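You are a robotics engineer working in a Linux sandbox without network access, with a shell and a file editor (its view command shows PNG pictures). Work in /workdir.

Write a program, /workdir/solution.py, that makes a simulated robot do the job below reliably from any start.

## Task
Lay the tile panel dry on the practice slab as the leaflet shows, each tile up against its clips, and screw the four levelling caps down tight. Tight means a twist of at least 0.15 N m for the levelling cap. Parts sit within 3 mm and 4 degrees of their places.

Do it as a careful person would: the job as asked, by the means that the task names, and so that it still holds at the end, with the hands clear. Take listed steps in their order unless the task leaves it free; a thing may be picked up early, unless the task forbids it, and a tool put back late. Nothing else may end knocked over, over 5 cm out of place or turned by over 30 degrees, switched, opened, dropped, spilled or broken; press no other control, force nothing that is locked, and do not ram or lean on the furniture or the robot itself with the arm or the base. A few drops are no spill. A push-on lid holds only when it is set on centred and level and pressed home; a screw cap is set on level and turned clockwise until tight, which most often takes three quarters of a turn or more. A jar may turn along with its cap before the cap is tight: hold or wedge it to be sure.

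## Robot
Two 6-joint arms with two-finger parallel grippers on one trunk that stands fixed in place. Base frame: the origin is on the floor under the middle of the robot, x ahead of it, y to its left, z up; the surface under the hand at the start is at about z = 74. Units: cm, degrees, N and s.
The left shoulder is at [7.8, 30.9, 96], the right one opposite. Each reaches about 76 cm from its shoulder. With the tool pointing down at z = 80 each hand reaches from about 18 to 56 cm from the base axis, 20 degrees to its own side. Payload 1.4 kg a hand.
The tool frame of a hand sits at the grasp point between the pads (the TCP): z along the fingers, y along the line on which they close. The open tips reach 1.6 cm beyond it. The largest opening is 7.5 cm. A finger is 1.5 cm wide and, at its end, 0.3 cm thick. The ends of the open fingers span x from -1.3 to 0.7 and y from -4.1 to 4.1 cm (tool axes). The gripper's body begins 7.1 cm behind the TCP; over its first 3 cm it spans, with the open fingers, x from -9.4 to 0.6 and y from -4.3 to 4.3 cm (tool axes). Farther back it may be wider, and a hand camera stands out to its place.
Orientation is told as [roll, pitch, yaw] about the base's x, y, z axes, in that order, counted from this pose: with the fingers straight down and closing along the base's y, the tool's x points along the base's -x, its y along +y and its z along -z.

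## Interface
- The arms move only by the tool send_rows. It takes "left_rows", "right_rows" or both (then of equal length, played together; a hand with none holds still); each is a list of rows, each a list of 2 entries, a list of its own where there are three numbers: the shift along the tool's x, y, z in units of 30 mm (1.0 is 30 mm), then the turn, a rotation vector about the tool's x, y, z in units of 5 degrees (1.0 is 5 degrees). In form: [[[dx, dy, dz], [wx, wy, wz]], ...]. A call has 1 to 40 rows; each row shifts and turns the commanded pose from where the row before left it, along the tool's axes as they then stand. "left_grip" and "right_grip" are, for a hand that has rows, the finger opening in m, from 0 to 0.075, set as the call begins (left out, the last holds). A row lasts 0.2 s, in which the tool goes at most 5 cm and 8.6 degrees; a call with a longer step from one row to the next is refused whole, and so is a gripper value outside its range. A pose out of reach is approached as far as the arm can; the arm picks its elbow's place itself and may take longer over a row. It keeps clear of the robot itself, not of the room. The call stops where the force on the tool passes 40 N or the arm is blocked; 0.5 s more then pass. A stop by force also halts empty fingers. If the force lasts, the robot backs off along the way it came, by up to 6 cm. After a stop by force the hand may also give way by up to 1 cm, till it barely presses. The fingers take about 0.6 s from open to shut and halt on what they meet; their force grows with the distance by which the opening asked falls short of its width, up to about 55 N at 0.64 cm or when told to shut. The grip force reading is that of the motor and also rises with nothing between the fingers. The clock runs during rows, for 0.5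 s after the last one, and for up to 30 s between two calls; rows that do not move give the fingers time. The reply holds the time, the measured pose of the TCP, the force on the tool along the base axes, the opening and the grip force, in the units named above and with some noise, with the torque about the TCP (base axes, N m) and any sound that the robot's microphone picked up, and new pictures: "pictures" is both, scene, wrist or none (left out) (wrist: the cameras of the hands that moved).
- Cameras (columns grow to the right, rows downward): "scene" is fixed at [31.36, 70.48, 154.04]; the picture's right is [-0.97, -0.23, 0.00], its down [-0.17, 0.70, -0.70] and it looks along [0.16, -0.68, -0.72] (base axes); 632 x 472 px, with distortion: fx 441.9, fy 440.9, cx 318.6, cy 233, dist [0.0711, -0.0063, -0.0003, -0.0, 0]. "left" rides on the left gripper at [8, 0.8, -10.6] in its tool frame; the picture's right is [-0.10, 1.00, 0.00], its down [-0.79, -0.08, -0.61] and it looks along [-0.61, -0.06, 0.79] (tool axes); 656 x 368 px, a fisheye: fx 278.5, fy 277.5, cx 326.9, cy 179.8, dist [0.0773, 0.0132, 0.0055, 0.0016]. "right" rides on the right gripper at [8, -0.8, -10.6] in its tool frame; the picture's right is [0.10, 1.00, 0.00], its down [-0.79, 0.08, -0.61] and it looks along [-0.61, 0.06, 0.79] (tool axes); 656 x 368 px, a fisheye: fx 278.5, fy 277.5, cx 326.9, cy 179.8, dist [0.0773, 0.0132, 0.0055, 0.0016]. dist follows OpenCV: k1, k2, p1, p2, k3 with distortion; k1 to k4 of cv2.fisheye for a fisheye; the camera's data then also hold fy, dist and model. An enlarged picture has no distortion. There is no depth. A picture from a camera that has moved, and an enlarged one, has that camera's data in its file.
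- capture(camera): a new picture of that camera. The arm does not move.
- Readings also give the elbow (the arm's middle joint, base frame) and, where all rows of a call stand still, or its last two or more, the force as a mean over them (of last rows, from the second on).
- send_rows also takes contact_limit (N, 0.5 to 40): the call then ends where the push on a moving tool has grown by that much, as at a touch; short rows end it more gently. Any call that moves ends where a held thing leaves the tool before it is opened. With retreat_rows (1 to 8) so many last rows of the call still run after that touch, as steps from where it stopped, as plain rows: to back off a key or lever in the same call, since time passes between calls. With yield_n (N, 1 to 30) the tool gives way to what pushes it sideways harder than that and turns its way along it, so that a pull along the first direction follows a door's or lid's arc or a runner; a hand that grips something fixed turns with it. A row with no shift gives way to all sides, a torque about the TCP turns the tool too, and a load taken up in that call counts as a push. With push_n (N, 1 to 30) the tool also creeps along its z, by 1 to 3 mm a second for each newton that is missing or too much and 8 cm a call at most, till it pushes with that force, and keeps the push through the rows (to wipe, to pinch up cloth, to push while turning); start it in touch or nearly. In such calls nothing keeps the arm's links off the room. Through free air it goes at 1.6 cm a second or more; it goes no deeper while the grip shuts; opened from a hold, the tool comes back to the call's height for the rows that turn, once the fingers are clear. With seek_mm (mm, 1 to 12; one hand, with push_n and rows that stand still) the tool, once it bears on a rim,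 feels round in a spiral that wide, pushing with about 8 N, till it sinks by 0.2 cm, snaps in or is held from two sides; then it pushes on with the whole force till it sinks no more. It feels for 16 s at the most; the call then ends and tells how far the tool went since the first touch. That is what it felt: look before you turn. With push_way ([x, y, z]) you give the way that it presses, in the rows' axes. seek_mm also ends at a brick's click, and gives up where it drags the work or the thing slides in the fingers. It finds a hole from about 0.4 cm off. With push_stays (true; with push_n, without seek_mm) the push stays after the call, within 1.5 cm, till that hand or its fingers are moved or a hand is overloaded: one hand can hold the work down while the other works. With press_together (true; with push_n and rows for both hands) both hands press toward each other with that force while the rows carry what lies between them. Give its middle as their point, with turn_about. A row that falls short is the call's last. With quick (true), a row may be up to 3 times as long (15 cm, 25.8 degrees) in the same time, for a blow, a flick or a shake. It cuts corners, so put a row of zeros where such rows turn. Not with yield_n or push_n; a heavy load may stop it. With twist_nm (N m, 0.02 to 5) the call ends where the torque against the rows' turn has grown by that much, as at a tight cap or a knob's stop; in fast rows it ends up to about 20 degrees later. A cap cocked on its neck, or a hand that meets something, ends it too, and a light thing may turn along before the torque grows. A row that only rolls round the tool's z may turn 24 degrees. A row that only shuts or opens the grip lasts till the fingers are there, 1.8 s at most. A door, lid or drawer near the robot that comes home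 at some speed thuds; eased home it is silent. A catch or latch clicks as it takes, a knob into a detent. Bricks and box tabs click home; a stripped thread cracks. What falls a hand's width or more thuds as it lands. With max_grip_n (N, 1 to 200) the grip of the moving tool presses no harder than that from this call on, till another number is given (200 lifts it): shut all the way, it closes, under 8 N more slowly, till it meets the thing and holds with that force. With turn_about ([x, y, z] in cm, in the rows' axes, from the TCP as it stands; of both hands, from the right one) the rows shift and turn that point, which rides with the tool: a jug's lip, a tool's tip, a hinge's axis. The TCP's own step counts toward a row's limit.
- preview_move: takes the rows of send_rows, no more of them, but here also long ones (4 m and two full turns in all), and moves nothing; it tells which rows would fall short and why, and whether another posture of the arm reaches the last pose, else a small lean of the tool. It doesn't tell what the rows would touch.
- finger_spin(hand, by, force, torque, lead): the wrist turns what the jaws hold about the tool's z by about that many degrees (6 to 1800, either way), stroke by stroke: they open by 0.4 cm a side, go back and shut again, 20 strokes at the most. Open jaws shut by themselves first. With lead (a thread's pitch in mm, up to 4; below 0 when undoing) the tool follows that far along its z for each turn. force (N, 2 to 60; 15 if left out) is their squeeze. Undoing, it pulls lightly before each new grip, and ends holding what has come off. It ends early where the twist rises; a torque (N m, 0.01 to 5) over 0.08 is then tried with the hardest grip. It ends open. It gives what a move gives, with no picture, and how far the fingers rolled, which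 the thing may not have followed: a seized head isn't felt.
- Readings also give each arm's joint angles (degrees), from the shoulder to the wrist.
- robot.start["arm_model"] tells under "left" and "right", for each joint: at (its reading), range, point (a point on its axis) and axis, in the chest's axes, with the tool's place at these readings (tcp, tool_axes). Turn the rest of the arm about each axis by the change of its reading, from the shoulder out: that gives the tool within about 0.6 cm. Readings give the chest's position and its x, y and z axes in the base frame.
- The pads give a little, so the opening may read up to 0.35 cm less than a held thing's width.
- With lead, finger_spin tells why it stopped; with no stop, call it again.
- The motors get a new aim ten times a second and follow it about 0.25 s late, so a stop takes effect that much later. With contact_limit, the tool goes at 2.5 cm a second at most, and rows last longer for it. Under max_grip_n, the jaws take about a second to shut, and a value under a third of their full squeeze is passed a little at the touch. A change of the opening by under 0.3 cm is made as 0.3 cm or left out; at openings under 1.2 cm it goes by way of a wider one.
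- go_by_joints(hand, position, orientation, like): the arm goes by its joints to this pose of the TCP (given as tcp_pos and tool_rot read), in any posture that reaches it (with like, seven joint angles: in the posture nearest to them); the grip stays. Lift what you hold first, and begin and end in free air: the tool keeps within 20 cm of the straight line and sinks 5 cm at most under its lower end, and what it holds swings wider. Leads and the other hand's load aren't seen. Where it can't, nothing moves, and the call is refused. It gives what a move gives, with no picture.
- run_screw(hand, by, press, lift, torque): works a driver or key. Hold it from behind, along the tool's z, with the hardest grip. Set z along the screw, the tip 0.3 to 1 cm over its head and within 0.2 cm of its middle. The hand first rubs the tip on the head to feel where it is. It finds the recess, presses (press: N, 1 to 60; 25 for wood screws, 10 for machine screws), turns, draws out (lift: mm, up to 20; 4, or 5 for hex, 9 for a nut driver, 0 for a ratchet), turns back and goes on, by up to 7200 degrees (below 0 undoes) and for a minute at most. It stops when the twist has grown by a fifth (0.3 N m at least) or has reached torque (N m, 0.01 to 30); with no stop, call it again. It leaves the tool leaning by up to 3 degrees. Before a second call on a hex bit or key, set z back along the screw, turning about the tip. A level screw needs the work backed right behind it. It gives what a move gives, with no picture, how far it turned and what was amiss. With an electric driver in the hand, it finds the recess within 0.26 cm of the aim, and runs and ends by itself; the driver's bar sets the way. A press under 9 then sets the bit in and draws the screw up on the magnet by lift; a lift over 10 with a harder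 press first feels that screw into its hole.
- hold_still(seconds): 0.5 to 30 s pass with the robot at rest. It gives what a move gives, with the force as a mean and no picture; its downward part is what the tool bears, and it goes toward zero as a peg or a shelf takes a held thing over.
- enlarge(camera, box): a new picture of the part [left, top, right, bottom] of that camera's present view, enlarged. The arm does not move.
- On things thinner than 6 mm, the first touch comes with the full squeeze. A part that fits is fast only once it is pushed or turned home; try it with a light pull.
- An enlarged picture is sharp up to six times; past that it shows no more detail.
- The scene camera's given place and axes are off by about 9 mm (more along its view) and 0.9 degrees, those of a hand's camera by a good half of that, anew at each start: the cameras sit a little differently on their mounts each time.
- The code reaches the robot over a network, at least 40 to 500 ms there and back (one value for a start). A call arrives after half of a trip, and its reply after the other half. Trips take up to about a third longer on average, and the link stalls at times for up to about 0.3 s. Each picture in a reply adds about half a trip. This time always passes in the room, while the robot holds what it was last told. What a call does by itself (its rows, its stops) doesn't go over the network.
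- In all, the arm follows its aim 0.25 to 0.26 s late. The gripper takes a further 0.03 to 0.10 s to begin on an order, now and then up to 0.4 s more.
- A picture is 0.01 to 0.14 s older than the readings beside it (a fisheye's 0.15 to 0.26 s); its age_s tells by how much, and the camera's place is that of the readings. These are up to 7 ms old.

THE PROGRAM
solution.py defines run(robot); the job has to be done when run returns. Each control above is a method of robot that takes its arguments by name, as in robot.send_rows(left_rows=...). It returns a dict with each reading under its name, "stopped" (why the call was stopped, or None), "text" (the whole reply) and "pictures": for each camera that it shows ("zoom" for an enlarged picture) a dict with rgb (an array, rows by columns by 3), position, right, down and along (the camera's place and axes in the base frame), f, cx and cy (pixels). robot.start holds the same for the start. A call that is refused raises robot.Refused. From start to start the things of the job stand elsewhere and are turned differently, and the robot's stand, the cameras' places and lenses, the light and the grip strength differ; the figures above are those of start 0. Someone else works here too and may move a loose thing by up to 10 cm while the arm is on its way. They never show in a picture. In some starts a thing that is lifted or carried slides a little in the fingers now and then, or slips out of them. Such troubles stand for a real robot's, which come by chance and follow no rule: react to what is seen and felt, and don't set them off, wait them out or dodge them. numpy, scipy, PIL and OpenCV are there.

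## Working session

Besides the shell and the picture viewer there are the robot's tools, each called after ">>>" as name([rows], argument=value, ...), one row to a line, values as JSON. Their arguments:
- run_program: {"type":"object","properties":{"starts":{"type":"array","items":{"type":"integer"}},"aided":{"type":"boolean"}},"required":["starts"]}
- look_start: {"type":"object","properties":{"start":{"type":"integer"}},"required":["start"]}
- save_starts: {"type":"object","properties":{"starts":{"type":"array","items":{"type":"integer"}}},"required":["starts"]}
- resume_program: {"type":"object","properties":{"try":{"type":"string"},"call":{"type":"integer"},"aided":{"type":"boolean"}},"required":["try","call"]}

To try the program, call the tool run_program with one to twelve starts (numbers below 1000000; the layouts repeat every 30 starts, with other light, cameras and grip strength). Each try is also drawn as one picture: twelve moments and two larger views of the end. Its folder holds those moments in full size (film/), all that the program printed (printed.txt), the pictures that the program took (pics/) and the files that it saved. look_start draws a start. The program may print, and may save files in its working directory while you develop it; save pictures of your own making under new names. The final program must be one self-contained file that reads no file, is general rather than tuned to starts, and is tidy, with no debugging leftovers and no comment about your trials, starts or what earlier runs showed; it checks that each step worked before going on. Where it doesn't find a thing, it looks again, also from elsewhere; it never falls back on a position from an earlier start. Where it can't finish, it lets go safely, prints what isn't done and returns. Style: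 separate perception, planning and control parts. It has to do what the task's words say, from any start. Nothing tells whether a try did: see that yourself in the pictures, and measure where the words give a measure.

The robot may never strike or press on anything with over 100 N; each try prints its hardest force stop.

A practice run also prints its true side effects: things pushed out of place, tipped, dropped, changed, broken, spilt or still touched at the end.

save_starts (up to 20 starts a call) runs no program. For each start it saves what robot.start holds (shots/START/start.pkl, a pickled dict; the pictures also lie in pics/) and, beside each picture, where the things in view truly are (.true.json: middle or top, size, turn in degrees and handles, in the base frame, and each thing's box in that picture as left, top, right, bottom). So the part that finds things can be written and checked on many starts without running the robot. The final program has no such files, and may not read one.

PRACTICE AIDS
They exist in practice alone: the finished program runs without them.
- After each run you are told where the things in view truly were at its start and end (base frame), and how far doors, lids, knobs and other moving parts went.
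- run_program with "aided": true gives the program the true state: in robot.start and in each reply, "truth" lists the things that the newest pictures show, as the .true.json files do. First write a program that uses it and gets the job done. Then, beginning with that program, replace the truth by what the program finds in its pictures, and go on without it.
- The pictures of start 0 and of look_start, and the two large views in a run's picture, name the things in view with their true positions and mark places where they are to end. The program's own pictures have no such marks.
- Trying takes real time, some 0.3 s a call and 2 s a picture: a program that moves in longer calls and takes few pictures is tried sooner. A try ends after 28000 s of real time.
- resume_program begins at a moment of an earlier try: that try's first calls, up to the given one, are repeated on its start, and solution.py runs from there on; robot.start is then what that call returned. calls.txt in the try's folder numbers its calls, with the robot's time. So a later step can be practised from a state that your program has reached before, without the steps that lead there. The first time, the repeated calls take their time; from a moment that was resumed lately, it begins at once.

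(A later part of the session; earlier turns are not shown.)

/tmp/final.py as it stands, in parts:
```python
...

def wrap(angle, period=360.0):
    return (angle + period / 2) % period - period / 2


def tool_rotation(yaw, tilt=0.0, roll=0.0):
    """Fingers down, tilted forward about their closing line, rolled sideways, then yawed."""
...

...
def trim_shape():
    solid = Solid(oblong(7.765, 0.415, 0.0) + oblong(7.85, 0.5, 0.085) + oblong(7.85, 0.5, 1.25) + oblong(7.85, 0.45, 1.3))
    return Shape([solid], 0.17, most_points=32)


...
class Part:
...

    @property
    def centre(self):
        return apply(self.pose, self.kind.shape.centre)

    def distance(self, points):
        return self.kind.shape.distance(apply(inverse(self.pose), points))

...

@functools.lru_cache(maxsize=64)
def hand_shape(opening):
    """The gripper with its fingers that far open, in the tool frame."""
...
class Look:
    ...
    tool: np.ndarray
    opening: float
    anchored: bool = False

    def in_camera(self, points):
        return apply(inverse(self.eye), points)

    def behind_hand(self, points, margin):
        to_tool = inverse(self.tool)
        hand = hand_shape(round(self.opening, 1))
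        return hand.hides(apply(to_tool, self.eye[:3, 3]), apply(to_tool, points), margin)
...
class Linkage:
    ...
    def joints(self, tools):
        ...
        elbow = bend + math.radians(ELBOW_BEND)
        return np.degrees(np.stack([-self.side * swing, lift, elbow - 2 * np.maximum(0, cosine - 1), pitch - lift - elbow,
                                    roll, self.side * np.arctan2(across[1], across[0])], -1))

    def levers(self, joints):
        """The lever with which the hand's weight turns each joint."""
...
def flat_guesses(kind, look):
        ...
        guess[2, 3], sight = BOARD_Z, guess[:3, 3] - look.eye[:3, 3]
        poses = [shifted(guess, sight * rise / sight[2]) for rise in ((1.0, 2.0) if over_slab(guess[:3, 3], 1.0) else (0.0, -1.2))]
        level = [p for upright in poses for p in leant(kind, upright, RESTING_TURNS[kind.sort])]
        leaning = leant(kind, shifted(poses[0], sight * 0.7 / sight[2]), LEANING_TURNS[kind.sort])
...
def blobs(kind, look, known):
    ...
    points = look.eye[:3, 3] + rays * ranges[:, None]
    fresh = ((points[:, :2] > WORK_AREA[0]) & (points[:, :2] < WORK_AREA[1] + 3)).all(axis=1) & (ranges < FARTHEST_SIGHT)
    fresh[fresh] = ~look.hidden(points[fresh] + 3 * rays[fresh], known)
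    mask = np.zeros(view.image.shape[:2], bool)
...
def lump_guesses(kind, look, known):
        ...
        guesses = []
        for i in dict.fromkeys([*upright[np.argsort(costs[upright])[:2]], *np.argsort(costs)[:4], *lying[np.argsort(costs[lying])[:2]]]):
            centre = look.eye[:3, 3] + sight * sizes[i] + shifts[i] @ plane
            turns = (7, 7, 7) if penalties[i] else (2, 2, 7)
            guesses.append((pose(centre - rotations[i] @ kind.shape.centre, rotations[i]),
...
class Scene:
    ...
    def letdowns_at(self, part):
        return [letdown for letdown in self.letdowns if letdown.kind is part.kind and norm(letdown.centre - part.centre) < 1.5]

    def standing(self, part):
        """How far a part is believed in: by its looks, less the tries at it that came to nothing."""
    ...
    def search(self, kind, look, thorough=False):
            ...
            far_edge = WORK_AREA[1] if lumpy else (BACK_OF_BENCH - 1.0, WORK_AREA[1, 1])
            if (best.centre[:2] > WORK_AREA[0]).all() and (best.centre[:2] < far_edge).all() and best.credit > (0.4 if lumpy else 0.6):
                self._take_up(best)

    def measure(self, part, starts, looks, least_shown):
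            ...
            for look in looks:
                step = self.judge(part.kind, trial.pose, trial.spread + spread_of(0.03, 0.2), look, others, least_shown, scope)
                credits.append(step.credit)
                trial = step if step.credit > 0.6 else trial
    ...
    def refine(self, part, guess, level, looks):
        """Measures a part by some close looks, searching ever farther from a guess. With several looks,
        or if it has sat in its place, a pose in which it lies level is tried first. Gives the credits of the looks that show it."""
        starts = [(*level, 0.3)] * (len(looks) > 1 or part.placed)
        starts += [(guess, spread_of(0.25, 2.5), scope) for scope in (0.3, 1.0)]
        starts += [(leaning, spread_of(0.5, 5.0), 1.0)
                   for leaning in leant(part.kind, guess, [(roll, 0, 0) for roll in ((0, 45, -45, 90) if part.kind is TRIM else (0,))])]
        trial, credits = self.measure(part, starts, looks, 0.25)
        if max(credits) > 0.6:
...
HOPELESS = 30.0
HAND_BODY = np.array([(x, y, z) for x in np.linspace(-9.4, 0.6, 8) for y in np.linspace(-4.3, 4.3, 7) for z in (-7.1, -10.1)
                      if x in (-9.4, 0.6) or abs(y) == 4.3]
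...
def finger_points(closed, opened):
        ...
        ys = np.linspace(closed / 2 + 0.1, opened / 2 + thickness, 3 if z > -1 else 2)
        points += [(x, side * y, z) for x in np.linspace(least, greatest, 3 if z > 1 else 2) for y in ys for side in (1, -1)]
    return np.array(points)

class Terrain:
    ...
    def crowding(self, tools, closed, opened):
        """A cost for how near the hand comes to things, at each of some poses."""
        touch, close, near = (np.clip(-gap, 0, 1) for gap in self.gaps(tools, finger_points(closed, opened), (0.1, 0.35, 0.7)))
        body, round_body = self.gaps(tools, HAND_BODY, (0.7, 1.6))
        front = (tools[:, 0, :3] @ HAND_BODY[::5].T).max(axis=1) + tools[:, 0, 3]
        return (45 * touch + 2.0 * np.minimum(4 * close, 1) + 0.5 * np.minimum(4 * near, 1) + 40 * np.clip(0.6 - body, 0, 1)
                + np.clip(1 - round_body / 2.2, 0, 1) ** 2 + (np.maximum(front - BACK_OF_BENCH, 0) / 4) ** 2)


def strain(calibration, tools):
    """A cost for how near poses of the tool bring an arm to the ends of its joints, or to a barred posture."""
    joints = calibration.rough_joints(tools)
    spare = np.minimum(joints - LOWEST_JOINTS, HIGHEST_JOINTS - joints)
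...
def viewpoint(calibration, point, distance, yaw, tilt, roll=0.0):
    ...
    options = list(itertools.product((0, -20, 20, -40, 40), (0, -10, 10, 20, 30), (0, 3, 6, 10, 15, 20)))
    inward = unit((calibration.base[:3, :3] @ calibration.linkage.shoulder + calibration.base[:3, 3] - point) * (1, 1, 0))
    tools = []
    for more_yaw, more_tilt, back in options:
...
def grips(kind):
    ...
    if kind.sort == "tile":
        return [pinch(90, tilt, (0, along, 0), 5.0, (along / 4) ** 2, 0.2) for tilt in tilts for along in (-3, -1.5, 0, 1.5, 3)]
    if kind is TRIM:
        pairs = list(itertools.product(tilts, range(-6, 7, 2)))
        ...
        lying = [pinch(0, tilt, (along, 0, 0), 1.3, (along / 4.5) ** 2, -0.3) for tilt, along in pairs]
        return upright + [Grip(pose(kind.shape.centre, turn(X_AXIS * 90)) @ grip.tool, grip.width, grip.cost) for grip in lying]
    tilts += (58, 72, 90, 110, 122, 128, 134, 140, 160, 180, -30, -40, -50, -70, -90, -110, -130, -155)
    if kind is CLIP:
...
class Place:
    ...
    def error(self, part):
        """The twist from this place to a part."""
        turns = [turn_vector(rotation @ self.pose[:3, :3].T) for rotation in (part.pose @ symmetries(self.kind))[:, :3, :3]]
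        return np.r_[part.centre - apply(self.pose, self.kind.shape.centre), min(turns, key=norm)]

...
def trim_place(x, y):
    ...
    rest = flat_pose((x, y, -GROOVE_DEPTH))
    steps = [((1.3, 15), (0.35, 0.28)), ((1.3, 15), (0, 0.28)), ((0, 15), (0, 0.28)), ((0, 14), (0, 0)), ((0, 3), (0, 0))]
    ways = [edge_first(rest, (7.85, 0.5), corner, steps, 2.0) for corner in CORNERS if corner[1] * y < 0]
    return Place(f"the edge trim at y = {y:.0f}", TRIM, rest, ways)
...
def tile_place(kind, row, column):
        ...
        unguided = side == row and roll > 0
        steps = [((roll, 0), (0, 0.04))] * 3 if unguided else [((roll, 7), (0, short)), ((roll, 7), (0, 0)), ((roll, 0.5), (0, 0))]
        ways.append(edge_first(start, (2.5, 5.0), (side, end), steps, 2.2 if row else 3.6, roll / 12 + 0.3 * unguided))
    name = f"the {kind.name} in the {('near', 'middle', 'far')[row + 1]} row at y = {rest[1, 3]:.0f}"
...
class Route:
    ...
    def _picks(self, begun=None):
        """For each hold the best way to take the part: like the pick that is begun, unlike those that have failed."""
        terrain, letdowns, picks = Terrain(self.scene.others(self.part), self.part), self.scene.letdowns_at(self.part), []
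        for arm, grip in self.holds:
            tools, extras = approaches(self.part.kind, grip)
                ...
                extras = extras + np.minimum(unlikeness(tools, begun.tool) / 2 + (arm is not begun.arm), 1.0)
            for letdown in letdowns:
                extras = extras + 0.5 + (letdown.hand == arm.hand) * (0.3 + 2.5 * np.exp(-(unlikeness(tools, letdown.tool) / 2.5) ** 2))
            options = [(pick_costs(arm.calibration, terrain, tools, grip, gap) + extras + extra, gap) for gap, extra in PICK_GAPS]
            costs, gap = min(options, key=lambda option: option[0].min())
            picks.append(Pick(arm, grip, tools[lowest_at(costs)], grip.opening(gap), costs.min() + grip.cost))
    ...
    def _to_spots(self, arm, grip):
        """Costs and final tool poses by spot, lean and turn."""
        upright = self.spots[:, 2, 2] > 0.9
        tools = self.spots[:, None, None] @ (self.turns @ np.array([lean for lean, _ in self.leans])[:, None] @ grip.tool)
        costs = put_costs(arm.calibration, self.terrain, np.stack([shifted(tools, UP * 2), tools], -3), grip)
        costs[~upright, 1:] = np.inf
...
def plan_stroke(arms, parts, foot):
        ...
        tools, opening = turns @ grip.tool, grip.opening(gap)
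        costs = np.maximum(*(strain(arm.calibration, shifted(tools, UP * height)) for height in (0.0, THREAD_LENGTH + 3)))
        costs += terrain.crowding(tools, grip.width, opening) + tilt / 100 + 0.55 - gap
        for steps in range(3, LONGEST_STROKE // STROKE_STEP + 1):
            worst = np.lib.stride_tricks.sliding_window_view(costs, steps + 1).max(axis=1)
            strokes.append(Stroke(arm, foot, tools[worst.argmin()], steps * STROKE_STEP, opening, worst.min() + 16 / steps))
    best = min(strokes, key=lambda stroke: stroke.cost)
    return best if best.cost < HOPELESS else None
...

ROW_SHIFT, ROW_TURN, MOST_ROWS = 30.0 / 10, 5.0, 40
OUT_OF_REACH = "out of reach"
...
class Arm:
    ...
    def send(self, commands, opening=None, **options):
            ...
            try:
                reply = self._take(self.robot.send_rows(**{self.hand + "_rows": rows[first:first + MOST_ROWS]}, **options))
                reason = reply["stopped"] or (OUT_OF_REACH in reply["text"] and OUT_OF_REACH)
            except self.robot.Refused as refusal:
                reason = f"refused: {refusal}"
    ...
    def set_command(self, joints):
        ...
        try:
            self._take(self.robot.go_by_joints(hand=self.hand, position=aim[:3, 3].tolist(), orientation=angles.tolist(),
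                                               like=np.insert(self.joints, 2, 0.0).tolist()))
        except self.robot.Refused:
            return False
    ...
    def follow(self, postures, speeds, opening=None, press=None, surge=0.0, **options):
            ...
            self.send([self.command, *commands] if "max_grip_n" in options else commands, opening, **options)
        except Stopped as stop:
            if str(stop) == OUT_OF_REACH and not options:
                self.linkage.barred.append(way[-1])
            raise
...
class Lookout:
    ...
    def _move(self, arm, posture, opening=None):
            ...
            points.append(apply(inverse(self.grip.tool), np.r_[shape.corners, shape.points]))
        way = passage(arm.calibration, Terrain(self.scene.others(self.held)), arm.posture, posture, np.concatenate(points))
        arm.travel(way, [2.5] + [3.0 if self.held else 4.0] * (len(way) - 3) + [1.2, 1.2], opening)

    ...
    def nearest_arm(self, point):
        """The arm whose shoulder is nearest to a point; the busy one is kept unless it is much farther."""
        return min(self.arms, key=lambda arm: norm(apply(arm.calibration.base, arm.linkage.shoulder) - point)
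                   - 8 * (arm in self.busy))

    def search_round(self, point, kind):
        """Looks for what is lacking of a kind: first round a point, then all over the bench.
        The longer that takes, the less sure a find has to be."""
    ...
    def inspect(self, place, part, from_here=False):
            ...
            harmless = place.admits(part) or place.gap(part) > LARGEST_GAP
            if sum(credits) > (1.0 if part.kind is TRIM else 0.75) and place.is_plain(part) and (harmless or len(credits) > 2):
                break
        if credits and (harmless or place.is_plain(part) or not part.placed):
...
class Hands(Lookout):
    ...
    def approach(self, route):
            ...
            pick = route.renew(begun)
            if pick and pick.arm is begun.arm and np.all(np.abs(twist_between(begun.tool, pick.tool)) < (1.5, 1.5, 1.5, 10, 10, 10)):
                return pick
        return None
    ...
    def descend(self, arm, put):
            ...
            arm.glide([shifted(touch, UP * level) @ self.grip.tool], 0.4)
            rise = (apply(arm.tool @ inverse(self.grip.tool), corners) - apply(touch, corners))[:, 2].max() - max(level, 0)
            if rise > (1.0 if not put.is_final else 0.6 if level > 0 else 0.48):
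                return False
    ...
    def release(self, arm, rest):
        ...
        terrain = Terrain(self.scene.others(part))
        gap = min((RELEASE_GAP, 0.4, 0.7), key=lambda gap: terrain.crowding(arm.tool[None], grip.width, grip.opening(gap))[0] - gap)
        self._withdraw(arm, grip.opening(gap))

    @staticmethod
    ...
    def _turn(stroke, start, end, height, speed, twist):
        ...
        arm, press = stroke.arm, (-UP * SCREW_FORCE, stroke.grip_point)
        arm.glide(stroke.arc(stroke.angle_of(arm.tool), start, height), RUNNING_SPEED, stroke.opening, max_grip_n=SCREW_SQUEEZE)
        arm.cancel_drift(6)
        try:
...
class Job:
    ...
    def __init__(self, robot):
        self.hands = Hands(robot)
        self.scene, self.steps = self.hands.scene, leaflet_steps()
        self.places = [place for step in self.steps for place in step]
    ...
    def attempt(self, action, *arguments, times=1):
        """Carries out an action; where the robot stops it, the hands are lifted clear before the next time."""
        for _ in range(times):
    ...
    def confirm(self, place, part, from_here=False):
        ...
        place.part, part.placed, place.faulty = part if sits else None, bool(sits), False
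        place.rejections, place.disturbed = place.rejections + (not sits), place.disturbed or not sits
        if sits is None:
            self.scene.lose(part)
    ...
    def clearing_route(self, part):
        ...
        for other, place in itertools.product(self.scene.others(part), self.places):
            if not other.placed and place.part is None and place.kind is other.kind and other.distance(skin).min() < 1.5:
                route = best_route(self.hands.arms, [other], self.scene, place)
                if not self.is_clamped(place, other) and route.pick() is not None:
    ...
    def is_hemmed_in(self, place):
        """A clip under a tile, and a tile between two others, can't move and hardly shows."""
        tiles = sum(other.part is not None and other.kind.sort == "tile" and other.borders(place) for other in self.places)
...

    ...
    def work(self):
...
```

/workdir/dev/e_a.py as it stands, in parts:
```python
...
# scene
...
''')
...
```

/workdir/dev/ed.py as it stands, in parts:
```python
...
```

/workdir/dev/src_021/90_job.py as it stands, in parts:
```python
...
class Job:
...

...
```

```bash
cd /workdir/dev; cat > e_b.py <<'EOF'
from ed import *
between('10_geometry', 'def wrap(', 'def tool_rotation', '')
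sub('20_things', '''    solid = Solid(oblong(7.765, 0.415, 0.0) + oblong(7.85, 0.5, 0.085) + oblong(7.85, 0.5, 1.25) + oblong(7.85, 0.45, 1.3))
''', '''    solid = Solid(oblong(7.765, 0.415, 0.0) + oblong(7.85, 0.5, 0.085)
                  + oblong(7.85, 0.5, 1.25) + oblong(7.85, 0.45, 1.3))
''')
between('40_arm_model', '        return np.degrees(np.stack([-self.side * swing, lift', '    def levers', '''        overreach, spin = 2 * np.maximum(0, cosine - 1), self.side * np.arctan2(across[1], across[0])
        return np.degrees(np.stack([-self.side * swing, lift, elbow - overreach, pitch - lift - elbow, roll, spin], -1))

''')
sub('55_scene', '''        poses = [shifted(guess, sight * rise / sight[2]) for rise in ((1.0, 2.0) if over_slab(guess[:3, 3], 1.0) else (0.0, -1.2))]
''', '''        rises = (1.0, 2.0) if over_slab(guess[:3, 3], 1.0) else (0.0, -1.2)
        poses = [shifted(guess, sight * rise / sight[2]) for rise in rises]
''')
sub('55_scene', '''    fresh = ((points[:, :2] > WORK_AREA[0]) & (points[:, :2] < WORK_AREA[1] + 3)).all(axis=1) & (ranges < FARTHEST_SIGHT)
''', '''    on_bench = ((points[:, :2] > WORK_AREA[0]) & (points[:, :2] < WORK_AREA[1] + 3)).all(axis=1)
    fresh = on_bench & (ranges < FARTHEST_SIGHT)
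''')
sub('55_scene', '''        for i in dict.fromkeys([*upright[np.argsort(costs[upright])[:2]], *np.argsort(costs)[:4], *lying[np.argsort(costs[lying])[:2]]]):
''', '''        for i in dict.fromkeys([*upright[np.argsort(costs[upright])[:2]], *np.argsort(costs)[:4],
                                *lying[np.argsort(costs[lying])[:2]]]):
''')
sub('55_scene', '''        return [letdown for letdown in self.letdowns if letdown.kind is part.kind and norm(letdown.centre - part.centre) < 1.5]
''', '''        return [letdown for letdown in self.letdowns
                if letdown.kind is part.kind and norm(letdown.centre - part.centre) < 1.5]
''')
sub('55_scene', '''            if (best.centre[:2] > WORK_AREA[0]).all() and (best.centre[:2] < far_edge).all() and best.credit > (0.4 if lumpy else 0.6):
''', '''            on_bench = (best.centre[:2] > WORK_AREA[0]).all() and (best.centre[:2] < far_edge).all()
            if on_bench and best.credit > (0.4 if lumpy else 0.6):
''')
sub('55_scene', '''                step = self.judge(part.kind, trial.pose, trial.spread + spread_of(0.03, 0.2), look, others, least_shown, scope)
''', '''                widened = trial.spread + spread_of(0.03, 0.2)
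                step = self.judge(part.kind, trial.pose, widened, look, others, least_shown, scope)
''')
sub('55_scene', '''a pose in which it lies level is tried first. Gives the credits of the looks that show it."""''',
    '''a pose in which it lies level is tried first.
        Gives the credits of the looks that show it."""''')
between('55_scene', '        starts += [(leaning, spread_of(0.5, 5.0), 1.0)', '        trial, credits = self.measure(part, starts, looks', '''        rolls = [X_AXIS * roll for roll in ((0, 45, -45, 90) if part.kind is TRIM else (0,))]
        starts += [(leaning, spread_of(0.5, 5.0), 1.0) for leaning in leant(part.kind, guess, rolls)]
''')
between('60_room', 'HAND_BODY = ', '@functools.lru_cache(maxsize=64)\ndef finger_points', '''HOUSING_POINTS = [(x, y, z) for x in np.linspace(-9.4, 0.6, 8) for y in np.linspace(-4.3, 4.3, 7) for z in (-7.1, -10.1)
                  if x in (-9.4, 0.6) or abs(y) == 4.3]
CAMERA_POINTS = [(x, y, z) for x, z in ((9.0, -9.84), (10.5, -11.8), (5.0, -10.5)) for y in (-2.0, -0.7, 0.7, 2.0)]
WRIST_POINTS = [(x - 4.4, y, z) for depth in (-14.0, -19.0) for x, y, z in ring(4.8, depth, 10)]
HAND_BODY = np.array(HOUSING_POINTS + CAMERA_POINTS + WRIST_POINTS)


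''')
sub('60_room', '''        points += [(x, side * y, z) for x in np.linspace(least, greatest, 3 if z > 1 else 2) for y in ys for side in (1, -1)]
''', '''        xs = np.linspace(least, greatest, 3 if z > 1 else 2)
        points += [(x, side * y, z) for x in xs for y in ys for side in (1, -1)]
''')
sub('60_room', '''        touch, close, near = (np.clip(-gap, 0, 1) for gap in self.gaps(tools, finger_points(closed, opened), (0.1, 0.35, 0.7)))
''', '''        fingers = self.gaps(tools, finger_points(closed, opened), (0.1, 0.35, 0.7))
        touch, close, near = (np.clip(-gap, 0, 1) for gap in fingers)
''')
between('60_room', '        return (45 * touch', '\n\ndef strain', '''        return (45 * touch + 2.0 * np.minimum(4 * close, 1) + 0.5 * np.minimum(4 * near, 1)
                + 40 * np.clip(0.6 - body, 0, 1) + np.clip(1 - round_body / 2.2, 0, 1) ** 2
                + (np.maximum(front - BACK_OF_BENCH, 0) / 4) ** 2)
''')
sub('60_room', '''    inward = unit((calibration.base[:3, :3] @ calibration.linkage.shoulder + calibration.base[:3, 3] - point) * (1, 1, 0))
''', '''    inward = unit((calibration.shoulder - point) * (1, 1, 0))
''')
sub('40_arm_model', '''    @property
    def play(self):''', '''    @property
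    def shoulder(self):
        return apply(self.base, self.linkage.shoulder)

    @property
    def play(self):''')
between('80_skills', '        return min(self.arms, key=lambda arm: norm(apply(', '\n    def search_round', '''        return min(self.arms, key=lambda arm: norm(arm.calibration.shoulder - point) - 8 * (arm in self.busy))
''')
sub('62_grips', '''(along / 4) ** 2, 0.2) for tilt in tilts for along in (-3, -1.5, 0, 1.5, 3)]''', '''(along / 4) ** 2, 0.2)
                for tilt in tilts for along in (-3, -1.5, 0, 1.5, 3)]''')
sub('62_grips', '''        return upright + [Grip(pose(kind.shape.centre, turn(X_AXIS * 90)) @ grip.tool, grip.width, grip.cost) for grip in lying]
''', '''        on_side = pose(kind.shape.centre, turn(X_AXIS * 90))
        return upright + [Grip(on_side @ grip.tool, grip.width, grip.cost) for grip in lying]
''')
sub('62_grips', '''        turns = [turn_vector(rotation @ self.pose[:3, :3].T) for rotation in (part.pose @ symmetries(self.kind))[:, :3, :3]]
''', '''        turns = [turn_vector(alike[:3, :3] @ self.pose[:3, :3].T) for alike in part.pose @ symmetries(self.kind)]
''')
sub('62_grips', '''((0, 15), (0, 0.28)), ((0, 14), (0, 0)), ((0, 3), (0, 0))]''', '''((0, 15), (0, 0.28)),
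             ((0, 14), (0, 0)), ((0, 3), (0, 0))]''')
sub('62_grips', '''        steps = [((roll, 0), (0, 0.04))] * 3 if unguided else [((roll, 7), (0, short)), ((roll, 7), (0, 0)), ((roll, 0.5), (0, 0))]
''', '''        if unguided:
            steps = [((roll, 0), (0, 0.04))] * 3
        else:
            steps = [((roll, 7), (0, short)), ((roll, 7), (0, 0)), ((roll, 0.5), (0, 0))]
''')
sub('64_routes', '''        terrain, letdowns, picks = Terrain(self.scene.others(self.part), self.part), self.scene.letdowns_at(self.part), []
''', '''        terrain, picks = Terrain(self.scene.others(self.part), self.part), []
''')
sub('64_routes', '''            for letdown in letdowns:
                extras = extras + 0.5 + (letdown.hand == arm.hand) * (0.3 + 2.5 * np.exp(-(unlikeness(tools, letdown.tool) / 2.5) ** 2))
            options = [(pick_costs(arm.calibration, terrain, tools, grip, gap) + extras + extra, gap) for gap, extra in PICK_GAPS]
''', '''            for letdown in self.scene.letdowns_at(self.part):
                alike = np.exp(-(unlikeness(tools, letdown.tool) / 2.5) ** 2)
                extras = extras + 0.5 + (letdown.hand == arm.hand) * (0.3 + 2.5 * alike)
            options = [(pick_costs(arm.calibration, terrain, tools, grip, gap) + extras + extra, gap)
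                       for gap, extra in PICK_GAPS]
''')
sub('64_routes', '''        upright = self.spots[:, 2, 2] > 0.9
        tools = self.spots[:, None, None] @ (self.turns @ np.array([lean for lean, _ in self.leans])[:, None] @ grip.tool)
''', '''        upright, leans = self.spots[:, 2, 2] > 0.9, np.array([lean for lean, _ in self.leans])
        tools = self.spots[:, None, None] @ (self.turns @ leans[:, None] @ grip.tool)
''')
sub('66_pushes', '''        costs = np.maximum(*(strain(arm.calibration, shifted(tools, UP * height)) for height in (0.0, THREAD_LENGTH + 3)))
''', '''        hovers = shifted(tools, UP * (THREAD_LENGTH + 3))
        costs = np.maximum(strain(arm.calibration, tools), strain(arm.calibration, hovers))
''')
sub('66_pushes', '''            strokes.append(Stroke(arm, foot, tools[worst.argmin()], steps * STROKE_STEP, opening, worst.min() + 16 / steps))
''', '''            cost = worst.min() + 16 / steps
            strokes.append(Stroke(arm, foot, tools[worst.argmin()], steps * STROKE_STEP, opening, cost))
''')
sub('70_arm', '''            try:
                reply = self._take(self.robot.send_rows(**{self.hand + "_rows": rows[first:first + MOST_ROWS]}, **options))
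''', '''            options[self.hand + "_rows"] = rows[first:first + MOST_ROWS]
            try:
                reply = self._take(self.robot.send_rows(**options))
''')
between('70_arm', '            self._take(self.robot.go_by_joints(', '        except self.robot.Refused:', '''            self._take(self.robot.go_by_joints(hand=self.hand, like=np.insert(self.joints, 2, 0.0).tolist(),
                                               position=aim[:3, 3].tolist(), orientation=angles.tolist()))
''')
sub('70_arm', 'ROW_SHIFT, ROW_TURN, MOST_ROWS = 30.0 / 10, 5.0, 40', 'ROW_SHIFT, ROW_TURN, MOST_ROWS = 3.0, 5.0, 40')
sub('80_skills', '''        way = passage(arm.calibration, Terrain(self.scene.others(self.held)), arm.posture, posture, np.concatenate(points))
''', '''        terrain = Terrain(self.scene.others(self.held))
        way = passage(arm.calibration, terrain, arm.posture, posture, np.concatenate(points))
''')
sub('80_skills', '''            if sum(credits) > (1.0 if part.kind is TRIM else 0.75) and place.is_plain(part) and (harmless or len(credits) > 2):
''', '''            well_seen = sum(credits) > (1.0 if part.kind is TRIM else 0.75)
            if well_seen and place.is_plain(part) and (harmless or len(credits) > 2):
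''')
sub('82_hands', '''            if pick and pick.arm is begun.arm and np.all(np.abs(twist_between(begun.tool, pick.tool)) < (1.5, 1.5, 1.5, 10, 10, 10)):
''', '''            if pick is not None and pick.is_near(begun):
''')
sub('64_routes', '''    opening: float
    cost: float


def grip_made''', '''    opening: float
    cost: float

    def is_near(self, other):
        apart = np.abs(twist_between(other.tool, self.tool))
        return self.arm is other.arm and apart[:3].max() < 1.5 and apart[3:].max() < 10


def grip_made''')
sub('82_hands', '''            rise = (apply(arm.tool @ inverse(self.grip.tool), corners) - apply(touch, corners))[:, 2].max() - max(level, 0)
''', '''            heights = (apply(arm.tool @ inverse(self.grip.tool), corners) - apply(touch, corners))[:, 2]
            rise = heights.max() - max(level, 0)
''')
sub('82_hands', '''        gap = min((RELEASE_GAP, 0.4, 0.7), key=lambda gap: terrain.crowding(arm.tool[None], grip.width, grip.opening(gap))[0] - gap)
''', '''        gap = min((RELEASE_GAP, 0.4, 0.7),
                  key=lambda gap: terrain.crowding(arm.tool[None], grip.width, grip.opening(gap))[0] - gap)
''')
sub('82_hands', '''        arm.glide(stroke.arc(stroke.angle_of(arm.tool), start, height), RUNNING_SPEED, stroke.opening, max_grip_n=SCREW_SQUEEZE)
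''', '''        back = stroke.arc(stroke.angle_of(arm.tool), start, height)
        arm.glide(back, RUNNING_SPEED, stroke.opening, max_grip_n=SCREW_SQUEEZE)
''')
sub('90_job', '''            if not other.placed and place.part is None and place.kind is other.kind and other.distance(skin).min() < 1.5:
''', '''            wanted = not other.placed and place.part is None and place.kind is other.kind
            if wanted and other.distance(skin).min() < 1.5:
''')
sub('90_job', '''        tiles = sum(other.part is not None and other.kind.sort == "tile" and other.borders(place) for other in self.places)
''', '''        tiles = sum(other.kind.sort == "tile" and other.borders(place) for other in self.places if other.part)
''')
sub('90_job', '''"""Setting the caps on may jolt the outer tiles and tightening may drag them, so each is followed by a review."""''',
    '''"""Setting the caps on may jolt the outer tiles and tightening may drag them, so a review follows each."""''')
sub('90_job', '''        place.rejections, place.disturbed = place.rejections + (not sits), place.disturbed or not sits
''', '''        if not sits:
            place.rejections, place.disturbed, place.tight = place.rejections + 1, True, False
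''')
sub('90_job', '''        """Carries out an action; where the robot stops it, the hands are lifted clear before the next time."""''',
    '''        """Carries out an action. Where the robot stops or refuses it, or a fit breaks down,
        the hands are lifted clear before the next time."""''')
sub('90_job', '''            except Stopped as stop:
                print(f"#{REC.n} STOPPED in {action.__name__}:", stop)  # DEV
''', '''            except (Stopped, self.refused, np.linalg.LinAlgError):
                print(f"#{REC.n} STOPPED in {action.__name__}:", __import__("sys").exc_info()[1])  # DEV
''')
sub('90_job', "        self.hands = Hands(robot)\n", "        self.hands, self.refused = Hands(robot), robot.Refused\n")
EOF
PYTHONPATH=. python3 e_b.py && cat src/*.py | grep -v '# DEV$' > /tmp/final.py && python3 lint.py /tmp/final.py; awk 'length > 120 && !/# DEV$/ {print FILENAME":"FNR": "$0}' src/*.py; cat rec.py; sed -n 1,80p mock.py
```

```text
look 2818 print("Not done: " + "; ".join(faults) + "." if faults else "The panel is laid and its caps are tigh
Counter({100: 145, 110: 87, 120: 8})


# ---- dev recorder
import pickle as _pk,copy as _cp,time as _tm,os as _os,datetime as _dt
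_T0=_dt.datetime.now();_LIMIT=100*60
def _real():return (_dt.datetime.now()-_T0).total_seconds()
class _Enough(BaseException):pass
np.set_printoptions(precision=2,suppress=True,linewidth=170)
def desc(T):
    y=T[:3,1];return f'{T[:3,3].round(1)} yaw{math.degrees(math.atan2(-y[0],y[1])):.0f} t{math.degrees(math.asin(-T[2,0])):.0f} r{math.degrees(math.asin(y[2])):.0f}'
_ARM=('aim','joints','slack','goal','opening','bend')
class _Rec:
    def __init__(s,robot):
        s._r=robot;s.Refused=robot.Refused;s.start=robot.start;s._f=open('rec.pkl','wb');s.n=0;s.t=0;s._put('start',{},robot.start)
    def _put(s,name,kw,r):
        r=dict(r);r['pictures']={k:{a:b for a,b in p.items() if a!='rgb'} for k,p in r.get('pictures',{}).items()}
        if name=='start':s._start=r
        _pk.dump((name,kw,r),s._f);s._f.flush()
    def note(s,**kw):_pk.dump(('note',kw,s.n),s._f);s._f.flush()
    def checkpoint(s,job):
        h=job.hands;P=job.scene.parts;print(f'-- #{s.n} t {s.t:.0f} real {_real():.0f} cpu {_tm.process_time():.0f}')
        if h.held is None:s.note(tag='ck',start=s._start,n=s.n,busy=[a.hand for a in h.busy],
            arms=[dict({k:getattr(a,k) for k in _ARM},cal=(a.calibration.state,a.calibration.spread,a.calibration.base),grey=a.eye.grey,lag=(a.lag.weights,a.lag.spread)) for a in h.arms],
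            parts=[(p.kind.name,p.pose,p.spread,p.credit,p.placed) for p in P],places=[(P.index(p.part) if p.part in P else None,p.tries,getattr(p,'tight',False)) for p in job.places])
    def restore(s,ck):
        s.start=s._start=ck['start'];job=Job(s);h=job.hands;K={k.name:k for k in STOCK}
        for a,d in zip(h.arms,ck['arms']):
            for k in _ARM:setattr(a,k,d[k])
            a.calibration.state,a.calibration.spread,a.calibration.base=d['cal'];a.eye.grey=d['grey'];a.eye.knows_slab=True;a.lag.weights,a.lag.spread=d['lag']
        h.busy=[a for a in h.arms if a.hand in ck['busy']];job.scene.parts=P=[Part(K[p[0]],*p[1:]) for p in ck['parts']]
        for p,(i,t,tight) in zip(job.places,ck['places']):p.part=None if i is None else P[i];p.tries=t;p.tight=tight
        return job
    def __getattr__(s,name):
        f=getattr(s._r,name)
        def g(**kw):
            if _real()>_LIMIT:raise _Enough()
            try:r=f(**kw)
            except s.Refused as e:
                _pk.dump(('refused',kw,str(e)),s._f);raise
            s.n+=1;s.t=r.get('time',s.t);s._put(name,kw,r);return r
        return g
_run=run
def run(robot):
    global REC
    REC=_Rec(robot)
    import sys;out=sys.stdout;sys.stdout=open('log.txt','w',buffering=1)
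    try:_run(REC)
    except _Enough:print('TIME LIMIT')
    finally:
        print(f'END #{REC.n} t {REC.t:.0f} real {_real():.0f} cpu {_tm.process_time():.0f}');sys.stdout=out;print(''.join(open('log.txt').readlines()[-2:])[-260:])
# logic test: ideal robot, fake vision, injected faults.  python3 mock.py START FAULTRATE [v]
exec(open('/workdir/dev/lib.py').read());exec(open('/workdir/dev/truth.py').read())
import random,io,traceback,collections
def desc(T):return ''
class R_:
    n=0
    def note(s,**k):pass
    def checkpoint(s,j):pass
REC=R_()
Lag.lead=lambda s,*a:np.zeros(6);Lag.learn=lambda s,*a:None
Arm.give=lambda s,*a:np.zeros(6)
PL=[p for st in leaflet_steps() for p in st]
class Mock:
    class Refused(Exception):pass
    def __init__(s,start,f):
        s.f=f;s.S=slab_at(start);s.P=true_parts(start);s.t=0;s.cnt=collections.Counter()
        while sum(p.kind is CAP for p in s.P)<4:s.P.append(Part(CAP,flat_pose((12,41-6*sum(p.kind is CAP for p in s.P),-1))))
        s.st=pickle.load(open(f'/workdir/shots/{start%30}/start.pkl','rb'))
        s.L={h:Linkage(1 if h=='left' else -1,s.st['chest position']) for h in('left','right')}
        s.T={h:read_pose(s.st,h) for h in s.L};s.w={h:7.5 for h in s.L};s.held={h:None for h in s.L}
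        s.start=dict(s.st,**s.reply())
        s.start['pictures']=s.st['pictures']
    def work(s,h):return shifted(s.T[h],-s.S)
    def reply(s,stopped=None):
        r=dict(stopped=stopped,text='',pictures={'left':None,'right':None})
        for h in s.L:
            T=s.T[h];r[h+'_tcp_pos']=T[:3,3].copy();r[h+'_tool_rot']=Rotation.from_matrix(T[:3,:3]@FINGERS_DOWN).as_euler('xyz',degrees=True)
            r[h+'_joint angles']=np.insert(s.L[h].joints(T),2,0);r[h+'_grip_width']=s.w[h];r[h+'_contact_force']=r[h+'_moment']=[0,0,0]
        return r
    def luck(s,p,name):
        x=random.random()<p*s.f;s.cnt[name]+=x;return x
    def drop(s,h,wild=False):
        p=s.held[h][0];s.held[h]=None
        for pl in PL:
            if pl.kind is p.kind and not wild:
                e=pl.error(p)
                if norm(e[:2])<1.0 and e[2]<1.6:
                    p.pose=flat_pose(pl.pose[:3,3]+(UP*max(e[2],0) if p.kind is CAP else 0)+(pl.outward*e[0]*pl.outward[0] if pl.outward is not None else 0))
                    if s.luck(.15,'misseat') and not getattr(p,'spun',0)>100:p.pose=shifted(p.pose,(.0,.5,.2))
                    return
        c=p.centre+(np.r_[np.random.randn(2)*2,0] if wild else 0)
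        z=Terrain([q for q in s.P if q is not p]).heights(c[None])[0]
        p.pose=flat_pose((*c[:2],min(z,1.0)),yaw_of(p.pose))
    def send_rows(s,**k):
        h='left' if 'left_rows' in k else 'right';rows=k[h+'_rows'];REC.n+=1;s.t+=.2*len(rows)+.9
        assert 1<=len(rows)<=40
        if s.luck(.002,'refused'):raise s.Refused('mock')
        g=k.get(h+'_grip')
        if g is not None:
            assert 0<=g<=.075;g*=100
            if s.held[h] and g>s.w[h]:s.drop(h)
            if not s.held[h]:
                s.w[h]=g;W=s.work(h);mid=apply(W,(0,0,.8))
                p=min(s.P,key=lambda p:p.distance(mid[None])[0])
                if g==0 and p.distance(mid[None])[0]<.5 and not s.luck(.08,'miss'):
                    pts=apply(inverse(W)@p.pose,p.kind.shape.skin[0]);pts=pts[(abs(pts[:,0])<1.2)&(pts[:,2]<1.4)&(pts[:,2]>-1)]
                    s.w[h]=np.ptp(pts[:,1])-.1 if len(pts) else 0;s.held[h]=(p,inverse(W)@p.pose)
        for d,w in rows:
            assert norm(d)*3<=5.0 and norm(w)*5<=8.6
            if norm(d)>.01 and s.luck(.0006,'force'):return s.reply('the force passed 40 N')
            s.T[h]=s.T[h]@pose(np.array(d)*3,turn(np.array(w)*5))
            if s.held[h]:
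                p,rel=s.held[h]
                if 'twist_nm' in k and p.kind is CAP:
                    dy=-(s.T[h][:3,:3]@np.array(w)*5)[2];p.pose=shifted(p.pose,-UP*dy/360*.3);p.spun=getattr(p,'spun',0)+dy
                    tq=(1.0-p.pose[2,3])*1200*.02
                    if tq>k['twist_nm'] and dy>0:return s.reply('the torque has grown')
                elif getattr(p,'spun',0)==0 or 'twist_nm' not in k and p.kind is not CAP:p.pose=s.work(h)@rel
                else:p.pose=s.work(h)@rel
                if 'twist_nm' not in k and s.luck(.001,'slip'):
                    s.drop(h,True);s.w[h]=0;return s.reply('the held thing left')
        if s.luck(.004,'nudge'):
            p=random.choice(s.P)
            if not over_slab(p.centre):
                q=Part(p.kind,shifted(p.pose,np.r_[np.random.randn(2)*3,0]))
                if not over_slab(q.centre,6) and (abs(q.centre[:2])<(18,50)).all() and all(o is p or o.distance(apply(q.pose,q.kind.shape.skin[0])).min()>.5 for o in s.P):p.pose=q.pose
        return s.reply()
    def go_by_joints(s,hand,position,orientation,like):
        REC.n+=1;s.t+=1.5
        if s.luck(.05,'refused2'):raise s.Refused('mock')
```

```bash
cd /workdir/dev; sed -n 80,140p mock.py | cut -c1-200; cat lib.py | head -20; nproc; for s in 0 5 12 14; do (timeout 550 python3 mock.py $s 1.0 > /tmp/mock_$s.txt 2>&1 &) ; done; sleep 240; tail -n 3 /tmp/mock_{0,5,12,14}.txt | cut -c1-300
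```

```text
        if s.luck(.05,'refused2'):raise s.Refused('mock')
        s.T[hand]=pose(position,Rotation.from_euler('xyz',orientation,degrees=True).as_matrix()@FINGERS_DOWN);return s.reply()
def fs(e,*a):
    e.calibration.state[:]=0;e.calibration.base=pose(-M.S);e.knows_slab=not M.luck(.2,'noslab')
Eye.find_slab=fs;Eye.learn_from_slab=lambda e,*a:not M.luck(.03,'unanch');Eye.learn_from_fingers=lambda e,l:True;Eye.last=None
Eye.look=lambda e,p,j,sl,o:(setattr(e,'joints',j),setattr(e,'slack',sl),e._update(Look([],None,None,o)))[-1]
Arm.enlarge=lambda *a:None
def inview(p,look):
    c=look.in_camera(p.centre);return norm(c)<45 and unit(c)[2]>.65
def update(sc,look,sought=None):
    for p in list(sc.parts):
        if not p.placed and inview(p,look):
            q=min((q for q in M.P if q.kind is p.kind),key=lambda q:norm(q.centre-p.centre))
            if norm(q.centre-p.centre)<1:p.pose=q.pose.copy()
            else:sc.lose(p)
    for q in M.P:
        if q.kind in sc.lacking() and inview(q,look) and not any(p.kind is q.kind and norm(p.centre-q.centre)<1.7 for p in sc.parts):
            sc.parts.append(Part(q.kind,q.pose.copy(),spread_of(.05,.5),.9))
Scene.update=update
def refine(sc,p,guess,level,looks):
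    q=min((q for q in M.P if q.kind is p.kind),key=lambda q:norm(q.pose[:3,3]-guess[:3,3]))
    if norm(q.centre-apply(guess,p.kind.shape.centre))>1.5:return []
    p.pose,p.spread=q.pose.copy(),spread_of(.03,.2);return [.9]*len(looks)
Scene.refine=refine;Scene.is_gone=lambda *a:True
def find_in_hand(kind,guess,look,others):
    for h in M.held:
        if M.held[h]:
            p=M.held[h][0];return min(p.pose@symmetries(kind),key=lambda T:norm(T-guess)),False
    return None,False
_push=Hands.push
def push(h,pu,d):
    _push(h,pu,d);c=apply(pu.tool,(0,0,1))+pu.direction*3
    p=min(M.P,key=lambda p:norm(p.centre-c))
    if not M.luck(.2,'badpush'):p.pose=shifted(p.pose,pu.direction*d)
Hands.push=push
_screw=Hands.screw
def screw(h,st,ht):
    r=_screw(h,st,ht)
    if M.luck(.2,'drag'):
        p=min((p for p in M.P if p.kind.sort=='tile' and abs(p.centre[0])>3),key=lambda p:norm(p.centre-st.foot));p.pose=shifted(p.pose,X_AXIS*np.sign(p.centre[0])*.4)
    return r
Hands.screw=screw
st=int(sys.argv[1]);random.seed(st);np.random.seed(st);M=Mock(st,float(sys.argv[2]));t0=time.time();buf=io.StringIO()
try:
    with contextlib.redirect_stdout(sys.stdout if len(sys.argv)>3 else buf):run(M)
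except Exception:traceback.print_exc()
open(f'/tmp/mock{st}.txt','w').write(buf.getvalue())
bad=[pl.name for pl in PL if not any(q.kind is pl.kind and pl.admits(q) for q in M.P)]
print(st,'calls',REC.n,'robot s %.0f cpu %.0f'%(M.t,time.time()-t0),dict(+M.cnt),'BAD',bad,'caps',[round((1-p.pose[2,3])*24,2) for p in M.P if p.kind is CAP],buf.getvalue()[-200:].split('\n')[-2:])
import sys;sys.path.insert(0,"/workdir/dev")
import glob,pickle,time,sys,os
for f in sorted(glob.glob('/workdir/dev/src/*.py')): exec(compile(open(f).read(),f,'exec'))
np.set_printoptions(precision=2,suppress=True,linewidth=170)
from dump import mont
def draw(im,kind,placed,look,view,others=(),col=(0,255,255),sc=1):
    vis=visible_edges(kind.shape,placed,look,others);t=Trace(kind,placed,look,view,vis,2)
    if t.count:
        for p,o in zip(t.pixels,t.outline):cv2.circle(im,tuple(int(round(((x+.5)*sc-.5)*8)) for x in p),8,col if o else (255,0,255),-1,cv2.LINE_AA,3)
def img(view,sc=1):
    im=np.clip(view.image*175,0,255).astype(np.uint8)
    return cv2.resize(im,None,fx=sc,fy=sc,interpolation=cv2.INTER_CUBIC) if sc!=1 else im.copy()
def drawres(im,kind,placed,look,view,others=(),sc=1):
    vis=visible_edges(kind.shape,placed,look,others);t=Trace(kind,placed,look,view,vis,3)
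    if not t.count:return
    o,st=t.matches(np.zeros(t.count),2.2);noise=np.hypot(0.35,0.015*np.linalg.norm(t.gain,axis=1))
    for p,oo,s,n,ol in zip(t.pixels,o,st,noise,t.outline):
        col=((0,255,0) if ol else (0,200,255)) if abs(oo)<2.2*n and s>0.12 else (255,0,0) if s>0.12 else (255,0,255)
        cv2.circle(im,tuple(int(round(((x+.5)*sc-.5)*8)) for x in p),9,col,-1,cv2.LINE_AA,3)
def records(run):
2
==> /tmp/mock_0.txt <==
0 calls 916 robot s 2339 cpu 91 {'refused': 3, 'force': 2, 'nudge': 2, 'unanch': 7, 'refused2': 5, 'miss': 5, 'slip': 1, 'misseat': 17} BAD [] caps [np.float64(-0.2), np.float64(-0.19), np.float64(-0.18), np.float64(-0.17)] ['The panel is laid and its caps are tight.', '']

==> /tmp/mock_5.txt <==
5 calls 476 robot s 965 cpu 74 {'refused': 1, 'force': 1, 'nudge': 1, 'noslab': 1, 'unanch': 2, 'refused2': 4, 'miss': 1, 'slip': 2, 'misseat': 3} BAD ['the green tile in the far row at y = 10', 'the white tile in the far row at y = 0', 'the green tile in the far row at y = -10', 'the green tile in 

==> /tmp/mock_12.txt <==
12 calls 1378 robot s 3398 cpu 111 {'refused': 2, 'force': 7, 'nudge': 5, 'noslab': 1, 'unanch': 13, 'refused2': 1, 'miss': 5, 'misseat': 18, 'badpush': 1, 'drag': 3} BAD ['the green tile in the far row at y = 10', 'the white tile in the far row at y = 0'] caps [np.float64(-0.18), np.float64(-0.24),

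==> /tmp/mock_14.txt <==
14 calls 1070 robot s 2829 cpu 93 {'force': 2, 'nudge': 6, 'noslab': 2, 'unanch': 6, 'refused2': 5, 'miss': 7, 'slip': 1, 'misseat': 14, 'badpush': 3, 'drag': 2} BAD [] caps [np.float64(-0.23), np.float64(0.0), np.float64(-0.27), np.float64(-0.28)] ['The panel is laid and its caps are tight.', '']
```

```bash
cd /workdir/dev; cut -c1-900 /tmp/mock_5.txt | tail -2; grep -v "^   \|^--" /tmp/mock5.txt | tail -45 | cut -c1-170; echo; cut -c1-900 /tmp/mock_12.txt | tail -2;  grep "far row\|STOPPED\|looking" /tmp/mock12.txt | tail -50 | cut -c1-170
```

```text
5 calls 476 robot s 965 cpu 74 {'refused': 1, 'force': 1, 'nudge': 1, 'noslab': 1, 'unanch': 2, 'refused2': 4, 'miss': 1, 'slip': 2, 'misseat': 3} BAD ['the green tile in the far row at y = 10', 'the white tile in the far row at y = 0', 'the green tile in the far row at y = -10', 'the green tile in the near row at y = 10', 'the white tile in the near row at y = 0', 'the green tile in the near row at y = -10', 'the cap at x = 3, y = 5', 'the cap at x = 3, y = -5', 'the cap at x = -3, y = 5', 'the cap at x = -3, y = -5'] caps [np.float64(48.0), np.float64(48.0), np.float64(48.0), np.float64(48.0)] ['row at y = -10 is not in place; the cap at x = 3, y = 5 is not in place; the cap at x = 3, y = -5 is not in place; the cap at x = -3, y = 5 is not in place; the cap at x = -3, y = -5 is not in place.', '']
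#404 no pick for the white tile in the far row at y = 0 [6.28 2.99 0.5 ] 0.0
#404 looking for white tile [6.28 2.99 0.5 ]
#406 review the white tile in the middle row at y = 10
#408 review the black tile in the middle row at y = 0
#410 no pick for the white tile in the far row at y = 0 [6.28 2.99 0.5 ] 0.0
#410 looking for white tile [6.28 2.99 0.5 ]
#412 review the white tile in the middle row at y = 10
#416 review the black tile in the middle row at y = 0
#419 no pick for the white tile in the far row at y = 0 [6.28 2.99 0.5 ] 0.0
#419 looking for white tile [6.28 2.99 0.5 ]
#421 review the white tile in the middle row at y = 10
#423 review the black tile in the middle row at y = 0
#425 no pick for the white tile in the far row at y = 0 [6.28 2.99 0.5 ] 0.0
#425 looking for white tile [6.28 2.99 0.5 ]
#427 review the white tile in the middle row at y = 10
#429 review the black tile in the middle row at y = 0
#431 no pick for the white tile in the far row at y = 0 [6.28 2.99 0.5 ] 0.0
#431 looking for white tile [6.28 2.99 0.5 ]
#433 review the white tile in the middle row at y = 10
#435 review the black tile in the middle row at y = 0
#437 no pick for the white tile in the far row at y = 0 [6.28 2.99 0.5 ] 0.0
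#437 looking for white tile [6.28 2.99 0.5 ]
#440 review the white tile in the middle row at y = 10
#442 review the black tile in the middle row at y = 0
#444 no pick for the white tile in the far row at y = 0 [6.28 2.99 0.5 ] 0.0
#444 looking for white tile [6.28 2.99 0.5 ]
#446 review the white tile in the middle row at y = 10
#448 review the black tile in the middle row at y = 0
#450 no pick for the white tile in the far row at y = 0 [6.28 2.99 0.5 ] 0.0
#450 looking for white tile [6.28 2.99 0.5 ]
#452 review the white tile in the middle row at y = 10
#454 review the black tile in the middle row at y = 0
#456 no pick for the white tile in the far row at y = 0 [6.28 2.99 0.5 ] 0.0
#456 looking for white tile [6.28 2.99 0.5 ]
#458 review the white tile in the middle row at y = 10
#461 review the black tile in the middle row at y = 0
#463 no pick for the white tile in the far row at y = 0 [6.28 2.99 0.5 ] 0.0
#463 looking for white tile [6.28 2.99 0.5 ]
#465 review the white tile in the middle row at y = 10
#467 review the black tile in the middle row at y = 0
#469 no pick for the white tile in the far row at y = 0 [6.28 2.99 0.5 ] 0.0
#469 looking for white tile [6.28 2.99 0.5 ]
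#471 review the white tile in the middle row at y = 10
#473 review the black tile in the middle row at y = 0
Not done: the green tile in the far row at y = 10 is not in place; the white tile in the far row at y = 0 is not in place; the green tile in the far row at y = -10 is not

12 calls 1378 robot s 3398 cpu 111 {'refused': 2, 'force': 7, 'nudge': 5, 'noslab': 1, 'unanch': 13, 'refused2': 1, 'miss': 5, 'misseat': 18, 'badpush': 1, 'drag': 3} BAD ['the green tile in the far row at y = 10', 'the white tile in the far row at y = 0'] caps [np.float64(-0.18), np.float64(-0.24), np.float64(-0.18), np.float64(-0.2)] ['Not done: the green tile in the far row at y = 10 is not in place; the white tile in the far row at y = 0 is not in place.', '']
#904 NOT SEATED the green tile in the far row at y = 10 False
#906 review the white tile in the far row at y = 0
#913 NOT SEATED the white tile in the far row at y = 0 False
#944 review the green tile in the far row at y = -10
#971 STOPPED in confirm: the force passed 40 N
#984 STOPPED in confirm: the force passed 40 N
#1004 no pick for the green tile in the far row at y = 10 [ 5.86 10.86  0.7 ] 0.0
#1012 no pick for the white tile in the far row at y = 0 [5.97 0.5  0.7 ] 0.0
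#1016 review the green tile in the far row at y = 10
#1022 NOT SEATED the green tile in the far row at y = 10 False
#1024 review the white tile in the far row at y = 0
#1033 NOT SEATED the white tile in the far row at y = 0 False
#1035 review the green tile in the far row at y = -10
#1039 no pick for the green tile in the far row at y = 10 [ 5.86 10.86  0.7 ] 0.0
#1045 no pick for the white tile in the far row at y = 0 [5.97 0.5  0.7 ] 0.0
#1142 review the green tile in the far row at y = 10
#1148 NOT SEATED the green tile in the far row at y = 10 False
#1150 review the white tile in the far row at y = 0
#1155 STOPPED in confirm: refused: mock
#1164 NOT SEATED the white tile in the far row at y = 0 False
#1166 review the green tile in the far row at y = -10
#1195 no pick for the green tile in the far row at y = 10 [ 5.86 10.86  0.7 ] 0.0
#1203 no pick for the white tile in the far row at y = 0 [5.97 0.5  0.7 ] 0.0
#1207 review the green tile in the far row at y = 10
#1213 NOT SEATED the green tile in the far row at y = 10 False
#1215 review the white tile in the far row at y = 0
#1222 NOT SEATED the white tile in the far row at y = 0 False
#1224 review the green tile in the far row at y = -10
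#1228 no pick for the green tile in the far row at y = 10 [ 5.86 10.86  0.7 ] 0.0
#1234 no pick for the white tile in the far row at y = 0 [5.97 0.5  0.7 ] 0.0
#1272 review the green tile in the far row at y = 10
#1280 NOT SEATED the green tile in the far row at y = 10 False
#1282 review the white tile in the far row at y = 0
#1289 NOT SEATED the white tile in the far row at y = 0 False
#1291 review the green tile in the far row at y = -10
#1299 no pick for the green tile in the far row at y = 10 [ 5.86 10.86  0.7 ] 0.0
#1305 no pick for the white tile in the far row at y = 0 [5.97 0.5  0.7 ] 0.0
#1312 review the green tile in the far row at y = 10
#1318 NOT SEATED the green tile in the far row at y = 10 False
#1320 review the white tile in the far row at y = 0
#1326 NOT SEATED the white tile in the far row at y = 0 False
#1329 review the green tile in the far row at y = -10
#1333 no pick for the green tile in the far row at y = 10 [ 5.86 10.86  0.7 ] 0.0
#1339 no pick for the white tile in the far row at y = 0 [5.97 0.5  0.7 ] 0.0
#1347 review the green tile in the far row at y = 10
#1354 NOT SEATED the green tile in the far row at y = 10 False
#1356 review the white tile in the far row at y = 0
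#1364 NOT SEATED the white tile in the far row at y = 0 False
#1366 review the green tile in the far row at y = -10
Not done: the green tile in the far row at y = 10 is not in place; the white tile in the far row at y = 0 is not in place.
```

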